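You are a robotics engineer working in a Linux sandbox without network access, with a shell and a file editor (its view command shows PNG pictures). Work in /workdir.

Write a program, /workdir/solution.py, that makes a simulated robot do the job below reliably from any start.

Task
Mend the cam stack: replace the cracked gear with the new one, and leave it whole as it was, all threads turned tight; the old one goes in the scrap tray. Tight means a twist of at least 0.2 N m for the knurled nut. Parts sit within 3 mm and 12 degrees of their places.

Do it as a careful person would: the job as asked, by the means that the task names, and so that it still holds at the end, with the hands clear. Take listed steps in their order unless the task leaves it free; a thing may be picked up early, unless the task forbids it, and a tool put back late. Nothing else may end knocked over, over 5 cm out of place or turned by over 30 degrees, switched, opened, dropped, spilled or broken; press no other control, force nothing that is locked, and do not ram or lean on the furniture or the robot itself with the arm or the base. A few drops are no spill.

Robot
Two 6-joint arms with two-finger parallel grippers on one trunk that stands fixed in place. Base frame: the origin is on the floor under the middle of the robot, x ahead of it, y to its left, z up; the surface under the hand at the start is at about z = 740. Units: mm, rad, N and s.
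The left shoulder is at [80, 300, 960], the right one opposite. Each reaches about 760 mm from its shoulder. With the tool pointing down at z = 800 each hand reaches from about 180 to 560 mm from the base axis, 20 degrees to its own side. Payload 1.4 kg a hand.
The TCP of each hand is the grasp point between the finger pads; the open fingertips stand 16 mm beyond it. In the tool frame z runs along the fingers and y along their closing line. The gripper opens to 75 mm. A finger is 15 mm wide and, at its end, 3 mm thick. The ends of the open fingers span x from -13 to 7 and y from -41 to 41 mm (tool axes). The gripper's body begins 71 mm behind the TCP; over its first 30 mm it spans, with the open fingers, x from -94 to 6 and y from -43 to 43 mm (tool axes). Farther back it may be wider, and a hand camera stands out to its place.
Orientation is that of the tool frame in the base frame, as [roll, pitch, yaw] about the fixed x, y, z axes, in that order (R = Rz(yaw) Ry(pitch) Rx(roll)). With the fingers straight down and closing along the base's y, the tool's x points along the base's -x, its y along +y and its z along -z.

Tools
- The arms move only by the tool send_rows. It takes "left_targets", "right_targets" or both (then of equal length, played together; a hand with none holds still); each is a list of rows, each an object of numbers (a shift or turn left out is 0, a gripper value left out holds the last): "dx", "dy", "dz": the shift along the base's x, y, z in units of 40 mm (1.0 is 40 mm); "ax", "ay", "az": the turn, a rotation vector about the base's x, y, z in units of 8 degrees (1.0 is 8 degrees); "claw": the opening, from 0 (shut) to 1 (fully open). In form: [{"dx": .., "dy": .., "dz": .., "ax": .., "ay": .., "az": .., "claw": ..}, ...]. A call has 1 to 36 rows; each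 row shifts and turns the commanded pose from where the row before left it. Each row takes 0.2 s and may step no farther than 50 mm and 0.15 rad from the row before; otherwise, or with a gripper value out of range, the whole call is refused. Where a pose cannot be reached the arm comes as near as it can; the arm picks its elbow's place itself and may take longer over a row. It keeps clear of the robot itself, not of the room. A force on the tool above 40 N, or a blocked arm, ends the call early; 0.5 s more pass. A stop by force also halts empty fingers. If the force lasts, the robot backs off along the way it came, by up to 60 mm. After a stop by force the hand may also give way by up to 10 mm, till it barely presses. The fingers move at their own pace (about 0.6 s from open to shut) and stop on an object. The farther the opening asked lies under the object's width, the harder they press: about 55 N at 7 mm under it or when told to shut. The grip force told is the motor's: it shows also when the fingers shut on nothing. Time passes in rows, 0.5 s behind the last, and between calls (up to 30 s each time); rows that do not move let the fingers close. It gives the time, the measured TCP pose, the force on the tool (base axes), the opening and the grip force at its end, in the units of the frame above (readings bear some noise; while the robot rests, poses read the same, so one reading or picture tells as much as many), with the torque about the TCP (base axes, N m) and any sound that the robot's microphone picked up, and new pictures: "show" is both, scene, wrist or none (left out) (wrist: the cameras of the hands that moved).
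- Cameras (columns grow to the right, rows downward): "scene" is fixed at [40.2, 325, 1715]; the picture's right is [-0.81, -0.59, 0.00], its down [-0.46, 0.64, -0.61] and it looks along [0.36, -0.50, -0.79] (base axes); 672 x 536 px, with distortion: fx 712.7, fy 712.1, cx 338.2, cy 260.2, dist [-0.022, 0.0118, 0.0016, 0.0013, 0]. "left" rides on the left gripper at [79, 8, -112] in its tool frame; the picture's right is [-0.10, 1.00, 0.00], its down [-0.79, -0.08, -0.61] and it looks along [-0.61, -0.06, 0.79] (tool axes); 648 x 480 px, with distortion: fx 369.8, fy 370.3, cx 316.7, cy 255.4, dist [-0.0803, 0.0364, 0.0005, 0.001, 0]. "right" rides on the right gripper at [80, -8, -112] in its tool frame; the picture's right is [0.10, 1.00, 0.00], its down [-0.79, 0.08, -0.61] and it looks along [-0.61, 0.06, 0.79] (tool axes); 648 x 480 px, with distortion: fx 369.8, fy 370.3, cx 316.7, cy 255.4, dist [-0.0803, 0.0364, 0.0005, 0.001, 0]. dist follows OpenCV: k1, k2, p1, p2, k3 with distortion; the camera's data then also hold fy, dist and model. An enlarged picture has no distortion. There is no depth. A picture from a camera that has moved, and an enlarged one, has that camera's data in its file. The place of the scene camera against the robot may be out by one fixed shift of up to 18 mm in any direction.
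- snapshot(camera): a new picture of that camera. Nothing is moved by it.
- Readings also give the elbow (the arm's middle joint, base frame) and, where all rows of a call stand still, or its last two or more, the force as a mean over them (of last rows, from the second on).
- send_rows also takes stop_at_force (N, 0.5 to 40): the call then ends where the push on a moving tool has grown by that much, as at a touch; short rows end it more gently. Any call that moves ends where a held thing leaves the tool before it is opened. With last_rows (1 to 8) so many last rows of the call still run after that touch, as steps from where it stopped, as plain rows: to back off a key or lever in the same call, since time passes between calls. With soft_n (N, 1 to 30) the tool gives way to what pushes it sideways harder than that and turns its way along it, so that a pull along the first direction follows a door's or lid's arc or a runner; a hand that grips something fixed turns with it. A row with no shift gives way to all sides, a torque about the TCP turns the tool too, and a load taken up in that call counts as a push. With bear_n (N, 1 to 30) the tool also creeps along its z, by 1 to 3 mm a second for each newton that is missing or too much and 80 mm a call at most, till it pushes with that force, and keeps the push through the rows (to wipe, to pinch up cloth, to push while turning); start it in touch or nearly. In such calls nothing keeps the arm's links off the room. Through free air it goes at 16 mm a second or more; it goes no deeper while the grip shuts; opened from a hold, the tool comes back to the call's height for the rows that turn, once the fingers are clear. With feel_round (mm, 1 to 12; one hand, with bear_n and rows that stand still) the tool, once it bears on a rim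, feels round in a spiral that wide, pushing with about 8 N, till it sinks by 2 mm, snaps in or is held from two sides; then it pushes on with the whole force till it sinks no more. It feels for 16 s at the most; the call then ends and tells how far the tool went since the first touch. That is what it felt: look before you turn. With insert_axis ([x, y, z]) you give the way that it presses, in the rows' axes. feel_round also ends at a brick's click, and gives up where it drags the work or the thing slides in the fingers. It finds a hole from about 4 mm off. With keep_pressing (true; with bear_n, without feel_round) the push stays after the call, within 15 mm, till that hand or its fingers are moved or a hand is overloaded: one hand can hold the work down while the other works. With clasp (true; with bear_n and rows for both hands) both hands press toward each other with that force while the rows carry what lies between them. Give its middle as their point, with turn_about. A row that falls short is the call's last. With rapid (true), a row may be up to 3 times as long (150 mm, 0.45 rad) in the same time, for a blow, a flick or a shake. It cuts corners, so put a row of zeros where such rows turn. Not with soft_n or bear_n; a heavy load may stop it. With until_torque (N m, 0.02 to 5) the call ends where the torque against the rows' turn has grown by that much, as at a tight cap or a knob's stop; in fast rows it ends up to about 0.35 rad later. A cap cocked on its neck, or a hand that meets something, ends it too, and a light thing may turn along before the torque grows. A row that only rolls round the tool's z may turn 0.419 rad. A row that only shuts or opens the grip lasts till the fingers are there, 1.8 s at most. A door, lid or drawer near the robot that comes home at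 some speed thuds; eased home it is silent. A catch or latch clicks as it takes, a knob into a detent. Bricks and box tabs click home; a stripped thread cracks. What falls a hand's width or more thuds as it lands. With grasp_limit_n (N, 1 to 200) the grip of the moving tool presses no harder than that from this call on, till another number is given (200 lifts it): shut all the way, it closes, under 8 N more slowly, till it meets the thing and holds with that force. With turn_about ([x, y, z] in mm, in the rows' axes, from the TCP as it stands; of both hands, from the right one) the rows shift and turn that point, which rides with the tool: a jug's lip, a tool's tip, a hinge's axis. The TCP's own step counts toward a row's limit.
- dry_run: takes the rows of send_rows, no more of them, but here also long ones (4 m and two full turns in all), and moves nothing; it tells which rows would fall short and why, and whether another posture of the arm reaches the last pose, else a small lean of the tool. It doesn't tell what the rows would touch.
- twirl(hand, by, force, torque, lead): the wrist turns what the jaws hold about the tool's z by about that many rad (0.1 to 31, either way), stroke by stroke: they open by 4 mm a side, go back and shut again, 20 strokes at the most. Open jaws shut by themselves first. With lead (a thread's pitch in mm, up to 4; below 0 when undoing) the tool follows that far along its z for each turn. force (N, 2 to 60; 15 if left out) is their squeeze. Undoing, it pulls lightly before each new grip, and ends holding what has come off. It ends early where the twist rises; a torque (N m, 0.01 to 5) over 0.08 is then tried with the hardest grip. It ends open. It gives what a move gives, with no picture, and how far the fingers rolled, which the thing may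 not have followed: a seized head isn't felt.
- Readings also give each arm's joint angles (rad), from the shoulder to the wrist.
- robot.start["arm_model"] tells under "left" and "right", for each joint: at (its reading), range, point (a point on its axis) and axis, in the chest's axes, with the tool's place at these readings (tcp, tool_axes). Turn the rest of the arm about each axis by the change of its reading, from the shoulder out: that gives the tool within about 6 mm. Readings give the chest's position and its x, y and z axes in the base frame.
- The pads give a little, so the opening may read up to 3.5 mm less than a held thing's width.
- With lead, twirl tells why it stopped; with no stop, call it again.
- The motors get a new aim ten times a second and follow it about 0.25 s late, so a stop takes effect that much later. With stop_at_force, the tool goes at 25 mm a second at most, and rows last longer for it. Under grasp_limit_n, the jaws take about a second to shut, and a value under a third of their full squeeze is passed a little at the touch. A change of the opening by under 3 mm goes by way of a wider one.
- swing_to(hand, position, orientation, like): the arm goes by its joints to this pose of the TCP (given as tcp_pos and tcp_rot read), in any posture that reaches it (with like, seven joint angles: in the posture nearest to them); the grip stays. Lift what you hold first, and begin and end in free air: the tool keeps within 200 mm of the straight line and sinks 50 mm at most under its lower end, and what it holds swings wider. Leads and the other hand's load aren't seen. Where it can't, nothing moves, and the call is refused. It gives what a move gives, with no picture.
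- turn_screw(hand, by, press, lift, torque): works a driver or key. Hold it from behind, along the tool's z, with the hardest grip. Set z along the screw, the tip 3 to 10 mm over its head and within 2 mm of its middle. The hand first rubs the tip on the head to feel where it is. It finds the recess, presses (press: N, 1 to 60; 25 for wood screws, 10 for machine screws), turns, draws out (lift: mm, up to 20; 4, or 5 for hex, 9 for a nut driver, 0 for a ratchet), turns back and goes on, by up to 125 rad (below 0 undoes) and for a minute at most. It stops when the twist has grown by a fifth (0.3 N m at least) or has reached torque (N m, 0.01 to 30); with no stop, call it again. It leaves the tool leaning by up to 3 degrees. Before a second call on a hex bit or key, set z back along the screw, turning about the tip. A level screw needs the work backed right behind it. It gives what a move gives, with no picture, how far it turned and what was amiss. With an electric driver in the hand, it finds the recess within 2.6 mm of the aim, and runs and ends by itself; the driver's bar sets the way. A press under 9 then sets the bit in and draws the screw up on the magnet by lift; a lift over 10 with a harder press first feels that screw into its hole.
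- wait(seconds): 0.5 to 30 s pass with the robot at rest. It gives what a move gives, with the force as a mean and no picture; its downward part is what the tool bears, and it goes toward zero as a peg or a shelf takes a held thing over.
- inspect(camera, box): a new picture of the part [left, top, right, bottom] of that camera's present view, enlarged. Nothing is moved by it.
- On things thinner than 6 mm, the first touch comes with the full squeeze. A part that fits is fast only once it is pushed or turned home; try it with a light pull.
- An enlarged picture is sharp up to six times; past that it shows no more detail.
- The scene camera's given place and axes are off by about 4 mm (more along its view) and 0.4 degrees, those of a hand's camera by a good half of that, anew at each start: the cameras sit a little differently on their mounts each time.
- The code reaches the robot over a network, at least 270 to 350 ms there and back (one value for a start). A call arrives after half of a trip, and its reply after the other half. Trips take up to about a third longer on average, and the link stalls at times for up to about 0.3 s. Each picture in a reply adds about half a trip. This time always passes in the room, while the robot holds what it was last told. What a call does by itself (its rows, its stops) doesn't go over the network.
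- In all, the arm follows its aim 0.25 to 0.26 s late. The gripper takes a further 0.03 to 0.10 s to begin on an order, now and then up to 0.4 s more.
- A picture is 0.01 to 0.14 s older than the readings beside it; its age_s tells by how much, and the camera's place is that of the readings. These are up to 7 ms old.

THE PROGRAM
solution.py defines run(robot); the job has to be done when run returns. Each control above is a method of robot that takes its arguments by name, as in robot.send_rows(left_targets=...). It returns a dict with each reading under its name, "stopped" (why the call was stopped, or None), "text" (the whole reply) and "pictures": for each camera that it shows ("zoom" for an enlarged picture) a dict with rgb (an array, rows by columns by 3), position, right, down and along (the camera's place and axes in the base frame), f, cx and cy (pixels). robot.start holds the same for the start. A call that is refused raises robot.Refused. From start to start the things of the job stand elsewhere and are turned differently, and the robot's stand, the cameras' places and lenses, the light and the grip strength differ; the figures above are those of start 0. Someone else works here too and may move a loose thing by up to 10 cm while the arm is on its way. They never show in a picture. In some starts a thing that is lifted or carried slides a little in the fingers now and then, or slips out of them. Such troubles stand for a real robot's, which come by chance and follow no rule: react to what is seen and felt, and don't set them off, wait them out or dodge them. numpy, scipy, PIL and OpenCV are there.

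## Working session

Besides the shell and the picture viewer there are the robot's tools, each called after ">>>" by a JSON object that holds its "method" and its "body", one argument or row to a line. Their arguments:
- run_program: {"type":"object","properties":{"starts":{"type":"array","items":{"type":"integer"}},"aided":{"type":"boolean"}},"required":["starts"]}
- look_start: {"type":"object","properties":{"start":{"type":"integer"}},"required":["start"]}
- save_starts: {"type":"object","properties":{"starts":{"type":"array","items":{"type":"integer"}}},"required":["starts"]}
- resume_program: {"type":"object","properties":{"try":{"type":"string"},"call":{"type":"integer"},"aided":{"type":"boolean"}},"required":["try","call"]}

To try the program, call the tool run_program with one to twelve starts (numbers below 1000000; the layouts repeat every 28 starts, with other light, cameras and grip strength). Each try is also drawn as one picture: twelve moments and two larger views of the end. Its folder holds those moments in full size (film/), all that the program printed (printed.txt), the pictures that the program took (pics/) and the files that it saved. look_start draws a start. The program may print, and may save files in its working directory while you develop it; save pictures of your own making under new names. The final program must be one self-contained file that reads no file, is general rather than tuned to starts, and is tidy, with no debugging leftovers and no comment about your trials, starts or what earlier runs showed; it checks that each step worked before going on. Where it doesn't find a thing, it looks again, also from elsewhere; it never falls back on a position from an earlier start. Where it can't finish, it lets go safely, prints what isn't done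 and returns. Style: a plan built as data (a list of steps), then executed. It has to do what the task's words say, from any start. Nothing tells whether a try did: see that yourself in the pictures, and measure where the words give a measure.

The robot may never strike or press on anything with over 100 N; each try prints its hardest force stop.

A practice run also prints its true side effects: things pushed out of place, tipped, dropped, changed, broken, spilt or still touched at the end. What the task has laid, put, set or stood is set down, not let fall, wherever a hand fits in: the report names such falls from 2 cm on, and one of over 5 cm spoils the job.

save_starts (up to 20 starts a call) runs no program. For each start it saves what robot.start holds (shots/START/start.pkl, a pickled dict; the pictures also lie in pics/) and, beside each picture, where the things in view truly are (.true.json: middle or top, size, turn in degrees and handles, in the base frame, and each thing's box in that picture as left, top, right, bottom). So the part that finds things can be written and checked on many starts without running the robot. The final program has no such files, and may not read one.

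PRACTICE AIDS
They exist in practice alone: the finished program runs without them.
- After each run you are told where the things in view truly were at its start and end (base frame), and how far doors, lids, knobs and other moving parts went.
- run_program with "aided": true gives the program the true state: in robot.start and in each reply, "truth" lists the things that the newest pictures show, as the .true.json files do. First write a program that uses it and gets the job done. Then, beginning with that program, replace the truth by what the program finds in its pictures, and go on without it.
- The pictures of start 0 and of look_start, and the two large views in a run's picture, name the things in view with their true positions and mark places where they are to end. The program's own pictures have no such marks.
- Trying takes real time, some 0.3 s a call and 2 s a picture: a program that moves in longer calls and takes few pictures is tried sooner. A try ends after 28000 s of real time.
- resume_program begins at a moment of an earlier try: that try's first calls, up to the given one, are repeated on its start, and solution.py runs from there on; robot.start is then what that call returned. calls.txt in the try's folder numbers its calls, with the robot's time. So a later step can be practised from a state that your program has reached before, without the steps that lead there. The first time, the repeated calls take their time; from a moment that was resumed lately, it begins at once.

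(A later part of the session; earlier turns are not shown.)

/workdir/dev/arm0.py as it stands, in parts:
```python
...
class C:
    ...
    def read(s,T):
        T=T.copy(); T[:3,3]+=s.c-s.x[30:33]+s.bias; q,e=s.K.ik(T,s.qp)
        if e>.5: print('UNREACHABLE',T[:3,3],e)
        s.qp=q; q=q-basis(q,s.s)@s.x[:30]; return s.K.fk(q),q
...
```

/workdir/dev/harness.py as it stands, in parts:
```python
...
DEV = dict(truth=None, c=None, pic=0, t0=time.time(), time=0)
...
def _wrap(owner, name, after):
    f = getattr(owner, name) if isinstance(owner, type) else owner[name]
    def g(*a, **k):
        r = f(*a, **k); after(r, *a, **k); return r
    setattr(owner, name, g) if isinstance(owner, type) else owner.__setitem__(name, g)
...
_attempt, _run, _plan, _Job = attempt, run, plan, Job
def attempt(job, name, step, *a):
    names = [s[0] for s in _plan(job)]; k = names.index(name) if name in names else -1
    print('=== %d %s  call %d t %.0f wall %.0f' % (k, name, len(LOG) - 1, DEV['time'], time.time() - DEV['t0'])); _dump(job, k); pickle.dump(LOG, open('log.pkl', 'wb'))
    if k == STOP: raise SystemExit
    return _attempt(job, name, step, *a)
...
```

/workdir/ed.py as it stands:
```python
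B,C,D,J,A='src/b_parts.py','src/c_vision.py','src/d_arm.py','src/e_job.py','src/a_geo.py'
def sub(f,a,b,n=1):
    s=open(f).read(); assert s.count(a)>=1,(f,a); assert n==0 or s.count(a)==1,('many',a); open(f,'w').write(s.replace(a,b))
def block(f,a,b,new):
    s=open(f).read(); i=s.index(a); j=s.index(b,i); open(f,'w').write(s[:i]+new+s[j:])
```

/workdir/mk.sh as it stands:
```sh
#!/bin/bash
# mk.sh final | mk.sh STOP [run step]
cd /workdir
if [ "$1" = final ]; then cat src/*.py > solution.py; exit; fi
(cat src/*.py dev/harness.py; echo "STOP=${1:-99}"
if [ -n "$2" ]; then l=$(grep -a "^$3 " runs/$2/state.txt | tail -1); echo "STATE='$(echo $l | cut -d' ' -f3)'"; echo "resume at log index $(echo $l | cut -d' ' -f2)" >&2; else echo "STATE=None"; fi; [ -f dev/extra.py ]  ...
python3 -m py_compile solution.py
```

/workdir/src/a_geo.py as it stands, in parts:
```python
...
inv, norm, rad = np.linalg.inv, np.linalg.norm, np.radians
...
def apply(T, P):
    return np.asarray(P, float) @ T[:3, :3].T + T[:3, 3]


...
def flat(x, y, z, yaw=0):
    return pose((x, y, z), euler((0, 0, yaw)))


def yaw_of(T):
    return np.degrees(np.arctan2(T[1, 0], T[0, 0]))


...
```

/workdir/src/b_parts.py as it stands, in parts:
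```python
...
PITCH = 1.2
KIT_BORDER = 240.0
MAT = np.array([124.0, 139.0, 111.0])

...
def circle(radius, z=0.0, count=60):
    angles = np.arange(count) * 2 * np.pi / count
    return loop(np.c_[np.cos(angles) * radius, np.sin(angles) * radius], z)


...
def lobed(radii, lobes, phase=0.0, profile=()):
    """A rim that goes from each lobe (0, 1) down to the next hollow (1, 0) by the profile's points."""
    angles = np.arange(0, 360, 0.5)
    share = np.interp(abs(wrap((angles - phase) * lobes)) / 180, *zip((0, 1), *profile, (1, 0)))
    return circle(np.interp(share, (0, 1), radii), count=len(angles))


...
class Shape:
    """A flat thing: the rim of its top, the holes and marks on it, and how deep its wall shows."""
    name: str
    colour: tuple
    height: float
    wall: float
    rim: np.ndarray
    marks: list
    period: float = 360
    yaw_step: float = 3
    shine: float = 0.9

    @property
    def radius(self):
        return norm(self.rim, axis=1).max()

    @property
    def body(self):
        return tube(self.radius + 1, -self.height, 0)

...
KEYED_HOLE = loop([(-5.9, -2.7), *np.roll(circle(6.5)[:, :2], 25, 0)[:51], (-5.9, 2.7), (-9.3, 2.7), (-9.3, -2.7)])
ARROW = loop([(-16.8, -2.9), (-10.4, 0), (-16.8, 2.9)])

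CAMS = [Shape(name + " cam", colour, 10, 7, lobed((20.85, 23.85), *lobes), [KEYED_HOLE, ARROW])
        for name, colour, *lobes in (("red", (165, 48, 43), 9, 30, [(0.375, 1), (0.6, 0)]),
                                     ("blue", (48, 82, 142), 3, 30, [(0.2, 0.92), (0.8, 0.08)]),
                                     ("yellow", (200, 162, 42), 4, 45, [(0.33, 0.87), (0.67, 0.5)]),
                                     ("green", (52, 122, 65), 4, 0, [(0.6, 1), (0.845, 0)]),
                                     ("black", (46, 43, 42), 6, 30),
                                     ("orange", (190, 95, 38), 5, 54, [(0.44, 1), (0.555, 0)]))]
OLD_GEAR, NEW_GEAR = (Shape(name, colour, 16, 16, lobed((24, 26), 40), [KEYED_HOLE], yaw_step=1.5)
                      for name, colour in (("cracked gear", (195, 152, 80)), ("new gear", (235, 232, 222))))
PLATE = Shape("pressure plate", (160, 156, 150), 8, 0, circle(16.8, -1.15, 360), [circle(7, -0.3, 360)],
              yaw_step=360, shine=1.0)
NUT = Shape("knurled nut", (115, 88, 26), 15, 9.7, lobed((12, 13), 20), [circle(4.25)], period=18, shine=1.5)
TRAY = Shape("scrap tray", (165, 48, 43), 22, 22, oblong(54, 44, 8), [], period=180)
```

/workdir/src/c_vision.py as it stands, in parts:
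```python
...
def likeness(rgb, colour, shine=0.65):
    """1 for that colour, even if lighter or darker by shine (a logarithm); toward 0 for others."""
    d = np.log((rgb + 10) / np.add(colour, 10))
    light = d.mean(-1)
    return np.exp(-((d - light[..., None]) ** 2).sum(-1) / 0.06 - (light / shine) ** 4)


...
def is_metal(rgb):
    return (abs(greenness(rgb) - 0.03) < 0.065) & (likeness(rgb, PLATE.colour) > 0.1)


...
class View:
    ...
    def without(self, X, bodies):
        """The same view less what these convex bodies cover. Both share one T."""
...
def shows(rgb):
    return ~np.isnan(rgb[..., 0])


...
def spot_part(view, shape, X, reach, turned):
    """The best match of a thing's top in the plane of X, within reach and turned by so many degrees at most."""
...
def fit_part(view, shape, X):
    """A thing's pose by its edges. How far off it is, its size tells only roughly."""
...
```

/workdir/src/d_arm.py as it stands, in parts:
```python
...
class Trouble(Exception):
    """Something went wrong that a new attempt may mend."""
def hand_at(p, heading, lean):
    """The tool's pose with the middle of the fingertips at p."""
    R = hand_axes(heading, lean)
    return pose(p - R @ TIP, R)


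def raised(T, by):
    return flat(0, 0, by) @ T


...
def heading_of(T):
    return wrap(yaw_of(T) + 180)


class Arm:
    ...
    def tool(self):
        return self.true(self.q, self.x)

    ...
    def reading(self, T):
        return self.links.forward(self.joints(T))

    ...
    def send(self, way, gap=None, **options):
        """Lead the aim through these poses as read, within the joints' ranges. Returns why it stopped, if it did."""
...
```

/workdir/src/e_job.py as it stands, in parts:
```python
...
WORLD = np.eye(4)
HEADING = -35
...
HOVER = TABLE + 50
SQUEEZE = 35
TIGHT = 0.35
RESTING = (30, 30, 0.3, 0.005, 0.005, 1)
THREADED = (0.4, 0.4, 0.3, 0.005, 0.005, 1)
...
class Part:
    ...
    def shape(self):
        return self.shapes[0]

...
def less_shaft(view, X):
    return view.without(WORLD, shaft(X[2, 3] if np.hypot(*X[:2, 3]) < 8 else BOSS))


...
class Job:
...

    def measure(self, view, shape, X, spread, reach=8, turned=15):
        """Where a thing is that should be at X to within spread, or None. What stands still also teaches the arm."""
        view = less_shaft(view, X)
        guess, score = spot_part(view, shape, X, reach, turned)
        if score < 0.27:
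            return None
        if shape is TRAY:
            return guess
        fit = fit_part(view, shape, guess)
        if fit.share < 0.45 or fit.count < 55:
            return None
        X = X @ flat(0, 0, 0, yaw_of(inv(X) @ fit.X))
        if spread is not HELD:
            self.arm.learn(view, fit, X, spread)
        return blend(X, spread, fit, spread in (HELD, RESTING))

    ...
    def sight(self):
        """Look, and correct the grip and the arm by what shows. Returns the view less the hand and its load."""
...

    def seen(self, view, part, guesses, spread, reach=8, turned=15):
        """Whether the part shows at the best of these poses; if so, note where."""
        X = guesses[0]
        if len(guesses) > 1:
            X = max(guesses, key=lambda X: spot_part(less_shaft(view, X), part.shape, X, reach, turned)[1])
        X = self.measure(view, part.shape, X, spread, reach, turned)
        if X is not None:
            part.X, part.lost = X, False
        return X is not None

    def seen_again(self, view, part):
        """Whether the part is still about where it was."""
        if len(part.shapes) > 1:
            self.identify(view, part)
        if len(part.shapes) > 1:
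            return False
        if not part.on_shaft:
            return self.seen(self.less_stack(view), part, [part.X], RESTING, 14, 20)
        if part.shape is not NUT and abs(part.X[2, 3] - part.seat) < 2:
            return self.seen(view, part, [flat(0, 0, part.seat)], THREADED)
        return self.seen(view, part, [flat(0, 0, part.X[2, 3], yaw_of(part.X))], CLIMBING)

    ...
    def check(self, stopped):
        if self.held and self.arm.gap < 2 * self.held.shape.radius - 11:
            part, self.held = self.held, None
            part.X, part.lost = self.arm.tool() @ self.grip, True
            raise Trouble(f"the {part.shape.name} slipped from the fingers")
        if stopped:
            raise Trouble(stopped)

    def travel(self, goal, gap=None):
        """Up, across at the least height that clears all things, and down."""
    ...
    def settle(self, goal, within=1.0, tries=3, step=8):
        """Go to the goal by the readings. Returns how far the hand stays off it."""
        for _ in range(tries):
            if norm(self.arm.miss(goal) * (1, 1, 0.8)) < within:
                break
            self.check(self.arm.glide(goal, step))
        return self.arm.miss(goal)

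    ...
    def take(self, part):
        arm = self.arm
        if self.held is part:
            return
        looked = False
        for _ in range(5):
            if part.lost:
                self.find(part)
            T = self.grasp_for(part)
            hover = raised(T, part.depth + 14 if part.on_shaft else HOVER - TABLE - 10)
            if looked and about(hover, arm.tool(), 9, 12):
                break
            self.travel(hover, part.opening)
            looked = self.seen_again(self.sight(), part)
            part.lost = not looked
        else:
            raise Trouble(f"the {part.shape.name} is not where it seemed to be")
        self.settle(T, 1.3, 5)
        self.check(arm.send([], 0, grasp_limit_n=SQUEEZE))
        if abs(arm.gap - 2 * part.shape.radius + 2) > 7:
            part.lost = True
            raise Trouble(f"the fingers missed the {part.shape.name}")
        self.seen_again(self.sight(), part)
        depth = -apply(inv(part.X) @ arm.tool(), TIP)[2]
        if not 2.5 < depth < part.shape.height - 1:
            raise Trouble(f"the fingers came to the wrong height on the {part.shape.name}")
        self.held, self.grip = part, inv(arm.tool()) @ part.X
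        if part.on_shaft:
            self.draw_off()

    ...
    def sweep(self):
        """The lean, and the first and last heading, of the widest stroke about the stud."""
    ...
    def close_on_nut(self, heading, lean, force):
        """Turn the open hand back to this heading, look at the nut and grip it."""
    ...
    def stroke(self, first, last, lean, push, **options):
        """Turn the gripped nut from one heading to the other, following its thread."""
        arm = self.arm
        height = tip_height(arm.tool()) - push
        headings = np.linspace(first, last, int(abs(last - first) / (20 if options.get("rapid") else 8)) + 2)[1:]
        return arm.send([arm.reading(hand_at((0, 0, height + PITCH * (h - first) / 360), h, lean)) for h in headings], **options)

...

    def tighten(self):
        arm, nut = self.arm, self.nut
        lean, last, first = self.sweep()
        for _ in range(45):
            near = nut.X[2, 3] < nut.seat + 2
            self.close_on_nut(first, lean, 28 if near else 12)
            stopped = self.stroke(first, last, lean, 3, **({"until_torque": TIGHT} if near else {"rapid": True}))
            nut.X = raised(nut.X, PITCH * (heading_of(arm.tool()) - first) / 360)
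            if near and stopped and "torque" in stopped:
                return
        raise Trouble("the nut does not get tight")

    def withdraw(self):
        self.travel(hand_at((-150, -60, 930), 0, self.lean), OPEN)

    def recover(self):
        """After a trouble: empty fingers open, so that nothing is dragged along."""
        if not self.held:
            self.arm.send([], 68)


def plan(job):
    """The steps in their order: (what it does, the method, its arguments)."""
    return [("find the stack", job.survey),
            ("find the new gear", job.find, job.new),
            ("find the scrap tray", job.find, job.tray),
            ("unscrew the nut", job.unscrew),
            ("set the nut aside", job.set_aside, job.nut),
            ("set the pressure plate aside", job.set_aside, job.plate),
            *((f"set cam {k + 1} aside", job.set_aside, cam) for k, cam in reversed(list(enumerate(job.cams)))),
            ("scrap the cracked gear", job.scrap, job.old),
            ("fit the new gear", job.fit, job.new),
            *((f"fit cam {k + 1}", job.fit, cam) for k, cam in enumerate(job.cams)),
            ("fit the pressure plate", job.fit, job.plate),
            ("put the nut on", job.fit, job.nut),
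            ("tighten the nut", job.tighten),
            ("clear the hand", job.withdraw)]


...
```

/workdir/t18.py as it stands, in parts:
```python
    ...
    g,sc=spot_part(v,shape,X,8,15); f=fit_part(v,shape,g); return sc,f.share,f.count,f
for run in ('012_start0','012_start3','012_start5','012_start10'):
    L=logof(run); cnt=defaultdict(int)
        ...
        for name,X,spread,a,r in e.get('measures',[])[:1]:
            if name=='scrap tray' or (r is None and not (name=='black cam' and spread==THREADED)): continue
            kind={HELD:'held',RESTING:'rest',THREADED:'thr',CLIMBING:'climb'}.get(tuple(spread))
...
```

```bash
cd /workdir && sed -i "s/for run in ('012_start0','012_start3','012_start5','012_start10'):/for run in ('012_start0','012_start3','012_start5','012_start10','014_start0'):/; s/if name=='scrap tray' or (r is None and not (name=='black cam' and spread==THREADED)): continue/if name=='scrap tray' or (r is None and not (name in ('black cam','cracked gear') and spread==THREADED)): continue/" t18.py && python3 t18.py > tmp/before.txt
python3 - <<'EOF'
exec(open('/workdir/ed.py').read())
sub(B,'MAT = np.array([124.0, 139.0, 111.0])','MAT, METAL = np.array([124.0, 139.0, 111.0]), (160, 156, 150)')
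sub(C,'likeness(rgb, PLATE.colour)','likeness(rgb, METAL)')
block(B,'CAMS = [','TRAY = ','''CAMS = [Shape(name + " cam", colour, 10, 7, lobed((20.85, 23.85), *lobes), [KEYED_HOLE, ARROW])
        for name, colour, *lobes in (("red", (112, 35, 31), 9, 30, [(0.375, 1), (0.6, 0)]),
                                     ("blue", (33, 52, 88), 3, 30, [(0.2, 0.92), (0.8, 0.08)]),
                                     ("yellow", (145, 117, 29), 4, 45, [(0.33, 0.87), (0.67, 0.5)]),
                                     ("green", (37, 80, 43), 4, 0, [(0.6, 1), (0.845, 0)]),
                                     ("black", (38, 36, 34), 6, 30),
                                     ("orange", (132, 64, 26), 5, 54, [(0.44, 1), (0.555, 0)]))]
OLD_GEAR, NEW_GEAR = (Shape(name, colour, 16, 12, lobed((24, 26), 40), [KEYED_HOLE], yaw_step=1.5, swing=4)
                      for name, colour in (("cracked gear", (110, 84, 45)), ("new gear", (165, 160, 147))))
PLATE = Shape("pressure plate", (115, 111, 103), 8, 0, circle(16.8, -1.15, 360), [circle(7, -0.3, 360)],
              yaw_step=360, shine=1.0)
NUT = Shape("knurled nut", (95, 72, 19), 15, 9.7, lobed((12, 13), 20), [circle(4.25)], period=18, shine=1.5)
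''')
sub(B,'''    shine: float = 0.9
''','''    swing: float = 15
    shine: float = 0.9
''')
sub(B,'''    """A flat thing: the rim of its top, the holes and marks on it, and how deep its wall shows."""''','''    """A flat thing: its colour in half shade, how deep its wall shows, the rim of its top, the holes and
    marks on it, and how far it may swing round when it is handled."""''')
EOF
python3 t18.py > tmp/after.txt; paste <(cut -c1-80 tmp/before.txt) <(cut -c30-90 tmp/after.txt)
```

```text
black cam        climb    n10 spot 0.68-0.79 share 0.73-0.87 count 173-261	 spot 0.68-0.79 share 0.73-0.87 count 173-261
black cam        gripped  n10 spot 0.40-0.50 share 0.54-0.68 count 97-144	 spot 0.44-0.53 share 0.54-0.66 count 97-144
black cam        held     n 5 spot 0.64-0.69 share 0.79-0.85 count 249-283	 spot 0.67-0.71 share 0.79-0.85 count 249-283
black cam        rest     n 4 spot 0.70-0.81 share 0.81-0.87 count 253-350	 spot 0.73-0.81 share 0.81-0.87 count 253-350
black cam        thr      n10 spot 0.68-0.77 share 0.65-0.76 count 167-213	 spot 0.69-0.79 share 0.65-0.77 count 167-214
black cam        x +8     n14 spot 0.46-0.67 share 0.38-0.64 count 99-220	 spot 0.47-0.67 share 0.38-0.64 count 99-220
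black cam        x away   n 4 spot 0.13-0.15 share 0.20-0.29 count 51-73	 spot 0.12-0.15 share 0.20-0.30 count 51-83
black cam        x other  n14 spot 0.00-0.10 share 0.33-0.55 count 84-183	 spot 0.00-0.12 share 0.33-0.53 count 83-179
blue cam         climb    n 1 spot 0.73-0.73 share 0.89-0.89 count 261-261	 spot 0.78-0.78 share 0.89-0.89 count 261-261
blue cam         gripped  n 2 spot 0.46-0.48 share 0.88-0.92 count 211-219	 spot 0.50-0.51 share 0.88-0.92 count 211-219
blue cam         held     n 7 spot 0.46-0.63 share 0.85-0.90 count 281-313	 spot 0.58-0.72 share 0.85-0.90 count 281-313
blue cam         rest     n 3 spot 0.49-0.83 share 0.82-0.90 count 273-359	 spot 0.64-0.86 share 0.82-0.90 count 269-359
blue cam         thr      n 2 spot 0.71-0.78 share 0.86-0.89 count 248-261	 spot 0.74-0.79 share 0.86-0.89 count 245-261
blue cam         x +8     n 5 spot 0.35-0.70 share 0.49-0.83 count 128-260	 spot 0.45-0.73 share 0.49-0.83 count 128-260
blue cam         x away   n 3 spot 0.08-0.11 share 0.21-0.30 count 52-72	 spot 0.08-0.12 share 0.14-0.30 count 34-72
blue cam         x other  n 5 spot 0.00-0.19 share 0.14-0.41 count 39-120	 spot 0.00-0.18 share 0.14-0.35 count 39-96
cracked gear     gripped  n 1 spot 0.08-0.08 share 0.45-0.45 count 120-120	 spot 0.18-0.18 share 0.56-0.56 count 160-160
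cracked gear     rest     n 1 spot 0.74-0.74 share 0.85-0.85 count 390-390	 spot 0.82-0.82 share 0.88-0.88 count 418-418
cracked gear     thr      n 1 spot 0.35-0.35 share 0.74-0.74 count 253-253	 spot 0.52-0.52 share 0.82-0.82 count 303-303
cracked gear     x +8     n 2 spot 0.10-0.16 share 0.30-0.36 count 88-127	 spot 0.15-0.18 share 0.34-0.39 count 120-123
cracked gear     x away   n 1 spot 0.05-0.05 share 0.27-0.27 count 89-89	 spot 0.06-0.06 share 0.25-0.25 count 80-80
green cam        climb    n 1 spot 0.76-0.76 share 0.81-0.81 count 246-246	 spot 0.80-0.80 share 0.81-0.81 count 246-246
green cam        gripped  n 2 spot 0.47-0.47 share 0.81-0.82 count 179-197	 spot 0.51-0.52 share 0.82-0.83 count 187-197
green cam        held     n 4 spot 0.63-0.66 share 0.87-0.90 count 309-326	 spot 0.71-0.74 share 0.87-0.90 count 309-326
green cam        rest     n 4 spot 0.53-0.80 share 0.81-0.88 count 274-369	 spot 0.65-0.81 share 0.81-0.88 count 274-369
green cam        thr      n 2 spot 0.72-0.79 share 0.78-0.84 count 230-266	 spot 0.77-0.81 share 0.78-0.84 count 230-266
green cam        x +8     n 6 spot 0.34-0.64 share 0.52-0.82 count 151-330	 spot 0.42-0.66 share 0.52-0.82 count 151-330
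green cam        x away   n 4 spot 0.08-0.11 share 0.23-0.27 count 61-68	 spot 0.09-0.14 share 0.23-0.27 count 61-68
green cam        x other  n 6 spot 0.00-0.11 share 0.26-0.59 count 67-188	 spot 0.00-0.10 share 0.20-0.57 count 54-181
knurled nut      climb    n15 spot 0.62-0.82 share 0.73-0.94 count 232-404	 spot 0.62-0.87 share 0.73-0.94 count 232-404
knurled nut      held     n 7 spot 0.63-0.74 share 0.86-0.93 count 251-291	 spot 0.66-0.77 share 0.86-0.93 count 251-291
knurled nut      rest     n 6 spot 0.64-0.86 share 0.85-0.93 count 268-393	 spot 0.66-0.86 share 0.85-0.93 count 268-393
knurled nut      thr      n12 spot 0.52-0.78 share 0.72-0.84 count 259-333	 spot 0.55-0.77 share 0.72-0.84 count 259-333
knurled nut      x +8     n18 spot 0.41-0.72 share 0.46-0.93 count 150-389	 spot 0.43-0.74 share 0.46-0.93 count 150-389
knurled nut      x away   n 6 spot 0.00-0.14 share 0.00-0.22 count 1-52	 spot 0.00-0.14 share 0.09-0.22 count 22-52
new gear         climb    n 1 spot 0.70-0.70 share 0.83-0.83 count 297-297	 spot 0.75-0.75 share 0.90-0.90 count 327-327
new gear         held     n 3 spot 0.55-0.73 share 0.82-0.84 count 316-319	 spot 0.68-0.82 share 0.87-0.92 count 343-374
new gear         rest     n 7 spot 0.41-0.91 share 0.77-0.88 count 281-406	 spot 0.60-0.91 share 0.79-0.91 count 328-442
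new gear         x +8     n 7 spot 0.18-0.65 share 0.50-0.88 count 160-403	 spot 0.27-0.64 share 0.48-0.91 count 153-440
new gear         x away   n 7 spot 0.06-0.11 share 0.08-0.23 count 22-56	 spot 0.07-0.15 share 0.08-0.22 count 22-52
orange cam       climb    n 1 spot 0.75-0.75 share 0.91-0.91 count 321-321	 spot 0.75-0.75 share 0.91-0.91 count 321-321
orange cam       gripped  n 4 spot 0.57-0.62 share 0.83-0.93 count 224-288	 spot 0.60-0.65 share 0.83-0.93 count 224-288
orange cam       held     n 7 spot 0.55-0.63 share 0.84-0.91 count 295-343	 spot 0.60-0.67 share 0.84-0.91 count 295-343
orange cam       rest     n 6 spot 0.55-0.83 share 0.75-0.89 count 282-380	 spot 0.62-0.84 share 0.75-0.89 count 282-380
orange cam       thr      n 4 spot 0.75-0.80 share 0.87-0.94 count 287-336	 spot 0.73-0.79 share 0.87-0.94 count 287-336
orange cam       x +8     n10 spot 0.35-0.66 share 0.47-0.93 count 122-367	 spot 0.39-0.66 share 0.47-0.93 count 122-367
orange cam       x away   n 6 spot 0.06-0.11 share 0.15-0.24 count 39-61	 spot 0.06-0.12 share 0.15-0.24 count 39-61
orange cam       x other  n10 spot 0.00-0.20 share 0.21-0.61 count 51-227	 spot 0.00-0.22 share 0.21-0.61 count 52-227
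pressure plate   climb    n 1 spot 0.77-0.77 share 0.88-0.88 count 178-178	 spot 0.82-0.82 share 0.88-0.88 count 178-178
pressure plate   gripped  n 8 spot 0.35-0.82 share 0.54-0.88 count 76-198	 spot 0.38-0.85 share 0.54-0.88 count 76-207
pressure plate   held     n 5 spot 0.54-0.65 share 0.79-0.88 count 187-215	 spot 0.58-0.72 share 0.79-0.88 count 187-215
pressure plate   rest     n 6 spot 0.70-0.89 share 0.66-0.80 count 179-226	 spot 0.79-0.90 share 0.66-0.80 count 179-226
pressure plate   x +8     n 6 spot 0.56-0.75 share 0.60-0.78 count 123-234	 spot 0.63-0.77 share 0.60-0.78 count 123-234
pressure plate   x away   n 6 spot 0.06-0.19 share 0.08-0.14 count 15-23	 spot 0.07-0.22 share 0.08-0.14 count 15-23
red cam          climb    n 1 spot 0.58-0.58 share 0.85-0.85 count 285-285	 spot 0.59-0.59 share 0.85-0.85 count 285-285
red cam          gripped  n 2 spot 0.41-0.44 share 0.81-0.81 count 225-231	 spot 0.41-0.45 share 0.81-0.81 count 225-231
red cam          held     n 6 spot 0.50-0.66 share 0.82-0.89 count 330-355	 spot 0.58-0.67 share 0.82-0.89 count 330-355
red cam          rest     n 3 spot 0.76-0.78 share 0.82-0.86 count 356-379	 spot 0.69-0.70 share 0.82-0.86 count 356-379
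red cam          thr      n 2 spot 0.63-0.63 share 0.81-0.83 count 267-277	 spot 0.61-0.62 share 0.81-0.83 count 267-277
red cam          x +8     n 5 spot 0.35-0.61 share 0.55-0.87 count 176-394	 spot 0.35-0.55 share 0.55-0.87 count 176-394
red cam          x away   n 3 spot 0.05-0.06 share 0.19-0.26 count 52-78	 spot 0.05-0.06 share 0.19-0.26 count 52-78
red cam          x other  n 5 spot 0.00-0.13 share 0.21-0.60 count 54-214	 spot 0.00-0.13 share 0.21-0.60 count 54-214
yellow cam       climb    n 1 spot 0.72-0.72 share 0.94-0.94 count 290-290	 spot 0.75-0.75 share 0.94-0.94 count 290-290
yellow cam       gripped  n 2 spot 0.44-0.46 share 0.90-0.90 count 222-226	 spot 0.48-0.49 share 0.90-0.90 count 222-226
yellow cam       held     n 4 spot 0.58-0.61 share 0.88-0.91 count 304-324	 spot 0.65-0.68 share 0.88-0.91 count 304-324
yellow cam       rest     n 4 spot 0.61-0.83 share 0.85-0.94 count 338-348	 spot 0.69-0.80 share 0.85-0.94 count 338-348
yellow cam       thr      n 2 spot 0.70-0.71 share 0.88-0.92 count 263-282	 spot 0.73-0.73 share 0.88-0.92 count 263-282
yellow cam       x +8     n 6 spot 0.45-0.73 share 0.55-0.93 count 154-347	 spot 0.50-0.71 share 0.55-0.93 count 154-347
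yellow cam       x away   n 4 spot 0.09-0.13 share 0.17-0.25 count 42-62	 spot 0.09-0.14 share 0.17-0.25 count 42-62
yellow cam       x other  n 6 spot 0.00-0.21 share 0.17-0.52 count 41-183	 spot 0.00-0.21 share 0.17-0.52 count 41-183
```

```bash
cd /workdir && rm -f dev/extra.py && python3 - <<'EOF'
exec(open('/workdir/ed.py').read())
sub(B,'(112, 35, 31)','(125, 37, 33)')
sub(J,'''SQUEEZE = 35
TIGHT = 0.35
''','''SQUEEZE, HARDEST = 35, 200
TIGHT = 0.38    # N m as read at the wrist, which is well over the 0.2 asked for
''')
sub(J,'def measure(self, view, shape, X, spread, reach=8, turned=15):','def measure(self, view, shape, X, spread, reach=8, turned=None):')
sub(J,'guess, score = spot_part(view, shape, X, reach, turned)\n        if score < 0.27','guess, score = spot_part(view, shape, X, reach, turned or shape.swing)\n        if score < 0.27')
sub(J,'def seen(self, view, part, guesses, spread, reach=8, turned=15):','def seen(self, view, part, guesses, spread, reach=8, turned=None):')
sub(J,'key=lambda X: spot_part(less_shaft(view, X), part.shape, X, reach, turned)[1])','key=lambda X: spot_part(less_shaft(view, X), part.shape, X, reach, 18)[1])')
sub(J,'''    def seen_again(self, view, part):
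        """Whether the part is still about where it was."""''','''    def seen_again(self, view, part, turned=20):
        """Whether the part is still about where it was."""''')
sub(J,'[part.X], RESTING, 14, 20)','[part.X], RESTING, 14, turned)')
sub(J,'''        self.seen_again(self.sight(), part)
        depth =''','''        self.seen_again(self.sight(), part, part.shape.swing)
        depth =''')
block(J,'    def tighten(self):','    def withdraw','''    def tighten(self):
        """Spin the nut down with a light grip; near the plate, turn it by feel till it stands fast."""
        arm, nut = self.arm, self.nut
        lean, last, first = self.sweep()
        for _ in range(30):
            near = nut.X[2, 3] < nut.seat + 1.5
            self.close_on_nut(first, lean, HARDEST if near else 12)
            self.stroke(first, last + 10, lean, 2, **({"until_torque": 0.2} if near else {"rapid": True}))
            while near and arm.gap > 20 and heading_of(arm.tool()) > last:
                if arm.twist > TIGHT and not arm.send([]) and arm.twist > TIGHT:
                    return self.check(arm.send([], nut.opening))
                heading = heading_of(arm.tool())
                self.stroke(heading, heading - 6, lean, 0)
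            nut.X = raised(nut.X, PITCH * (heading_of(arm.tool()) - first) / 360)
        raise Trouble("the nut does not get tight")

    def straighten(self):
        """The nut can drag the top cams round against the key. If so, turn them back and tighten again."""
        arm, cam = self.arm, self.cams[-1]
        grasp = hand_at((0, 0, cam.seat - cam.depth), HEADING, self.lean)
        for _ in range(4):
            self.travel(raised(grasp, 22), cam.opening)
            view = self.sight().without(WORLD, [apply(flat(0, 0, p.seat), p.shape.body) for p in (self.plate, self.nut)])
            guess, _ = spot_part(view, cam.shape, flat(0, 0, cam.seat), 4, 24)
            fit = fit_part(view, cam.shape, flat(0, 0, cam.seat, yaw_of(guess)))
            if fit.count < 55:
                raise Trouble("the top cam is not to be seen")
            if abs(yaw_of(fit.X)) < 8.5:
                return
            self.settle(flat(0, 0, 0, yaw_of(fit.X)) @ grasp, 1.3, 5)
            self.check(arm.send([], 0, grasp_limit_n=SQUEEZE))
            self.check(arm.send([arm.reading(flat(0, 0, 0, -share * yaw_of(fit.X)) @ arm.tool()) for share in (0.4, 0.8, 1.15)]))
            self.check(arm.send([], cam.opening))
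            self.tighten()
        raise Trouble("the top cam stays askew")

''')
sub(J,'''            ("tighten the nut", job.tighten),
''','''            ("tighten the nut", job.tighten),
            ("straighten the cams", job.straighten),
''')
sub('dev/harness.py',"def attempt(job, name, step, *a):","""def _tr():
    t = DEV['truth'] or []
    xs = sorted([x for x in t if x['name'] in ('knurled nut', 'pressure plate', 'pattern cam', 'new gear', 'cracked gear') and norm(np.array(x['centre'][:2]) - DEV['c'][:2]) < 10], key=lambda x: -x['centre'][2])
    return ' '.join('%d' % x['yaw'] for x in xs) + ' xyz ' + ' '.join('%d,%d,%d' % tuple(np.array(x['centre']) - DEV['c']) for x in xs[:4])
_wrap(Job, 'stroke', lambda r, *a, **k: print('     S', _tr()))
_wrap(Job, 'straighten', lambda r, *a, **k: print('STRAIGHT', _tr()))
_wrap(Job, 'tighten', lambda r, *a, **k: print('TIGHT', _tr()))
def attempt(job, name, step, *a):""")
EOF
./mk.sh 99
```

```text
(no output)
```

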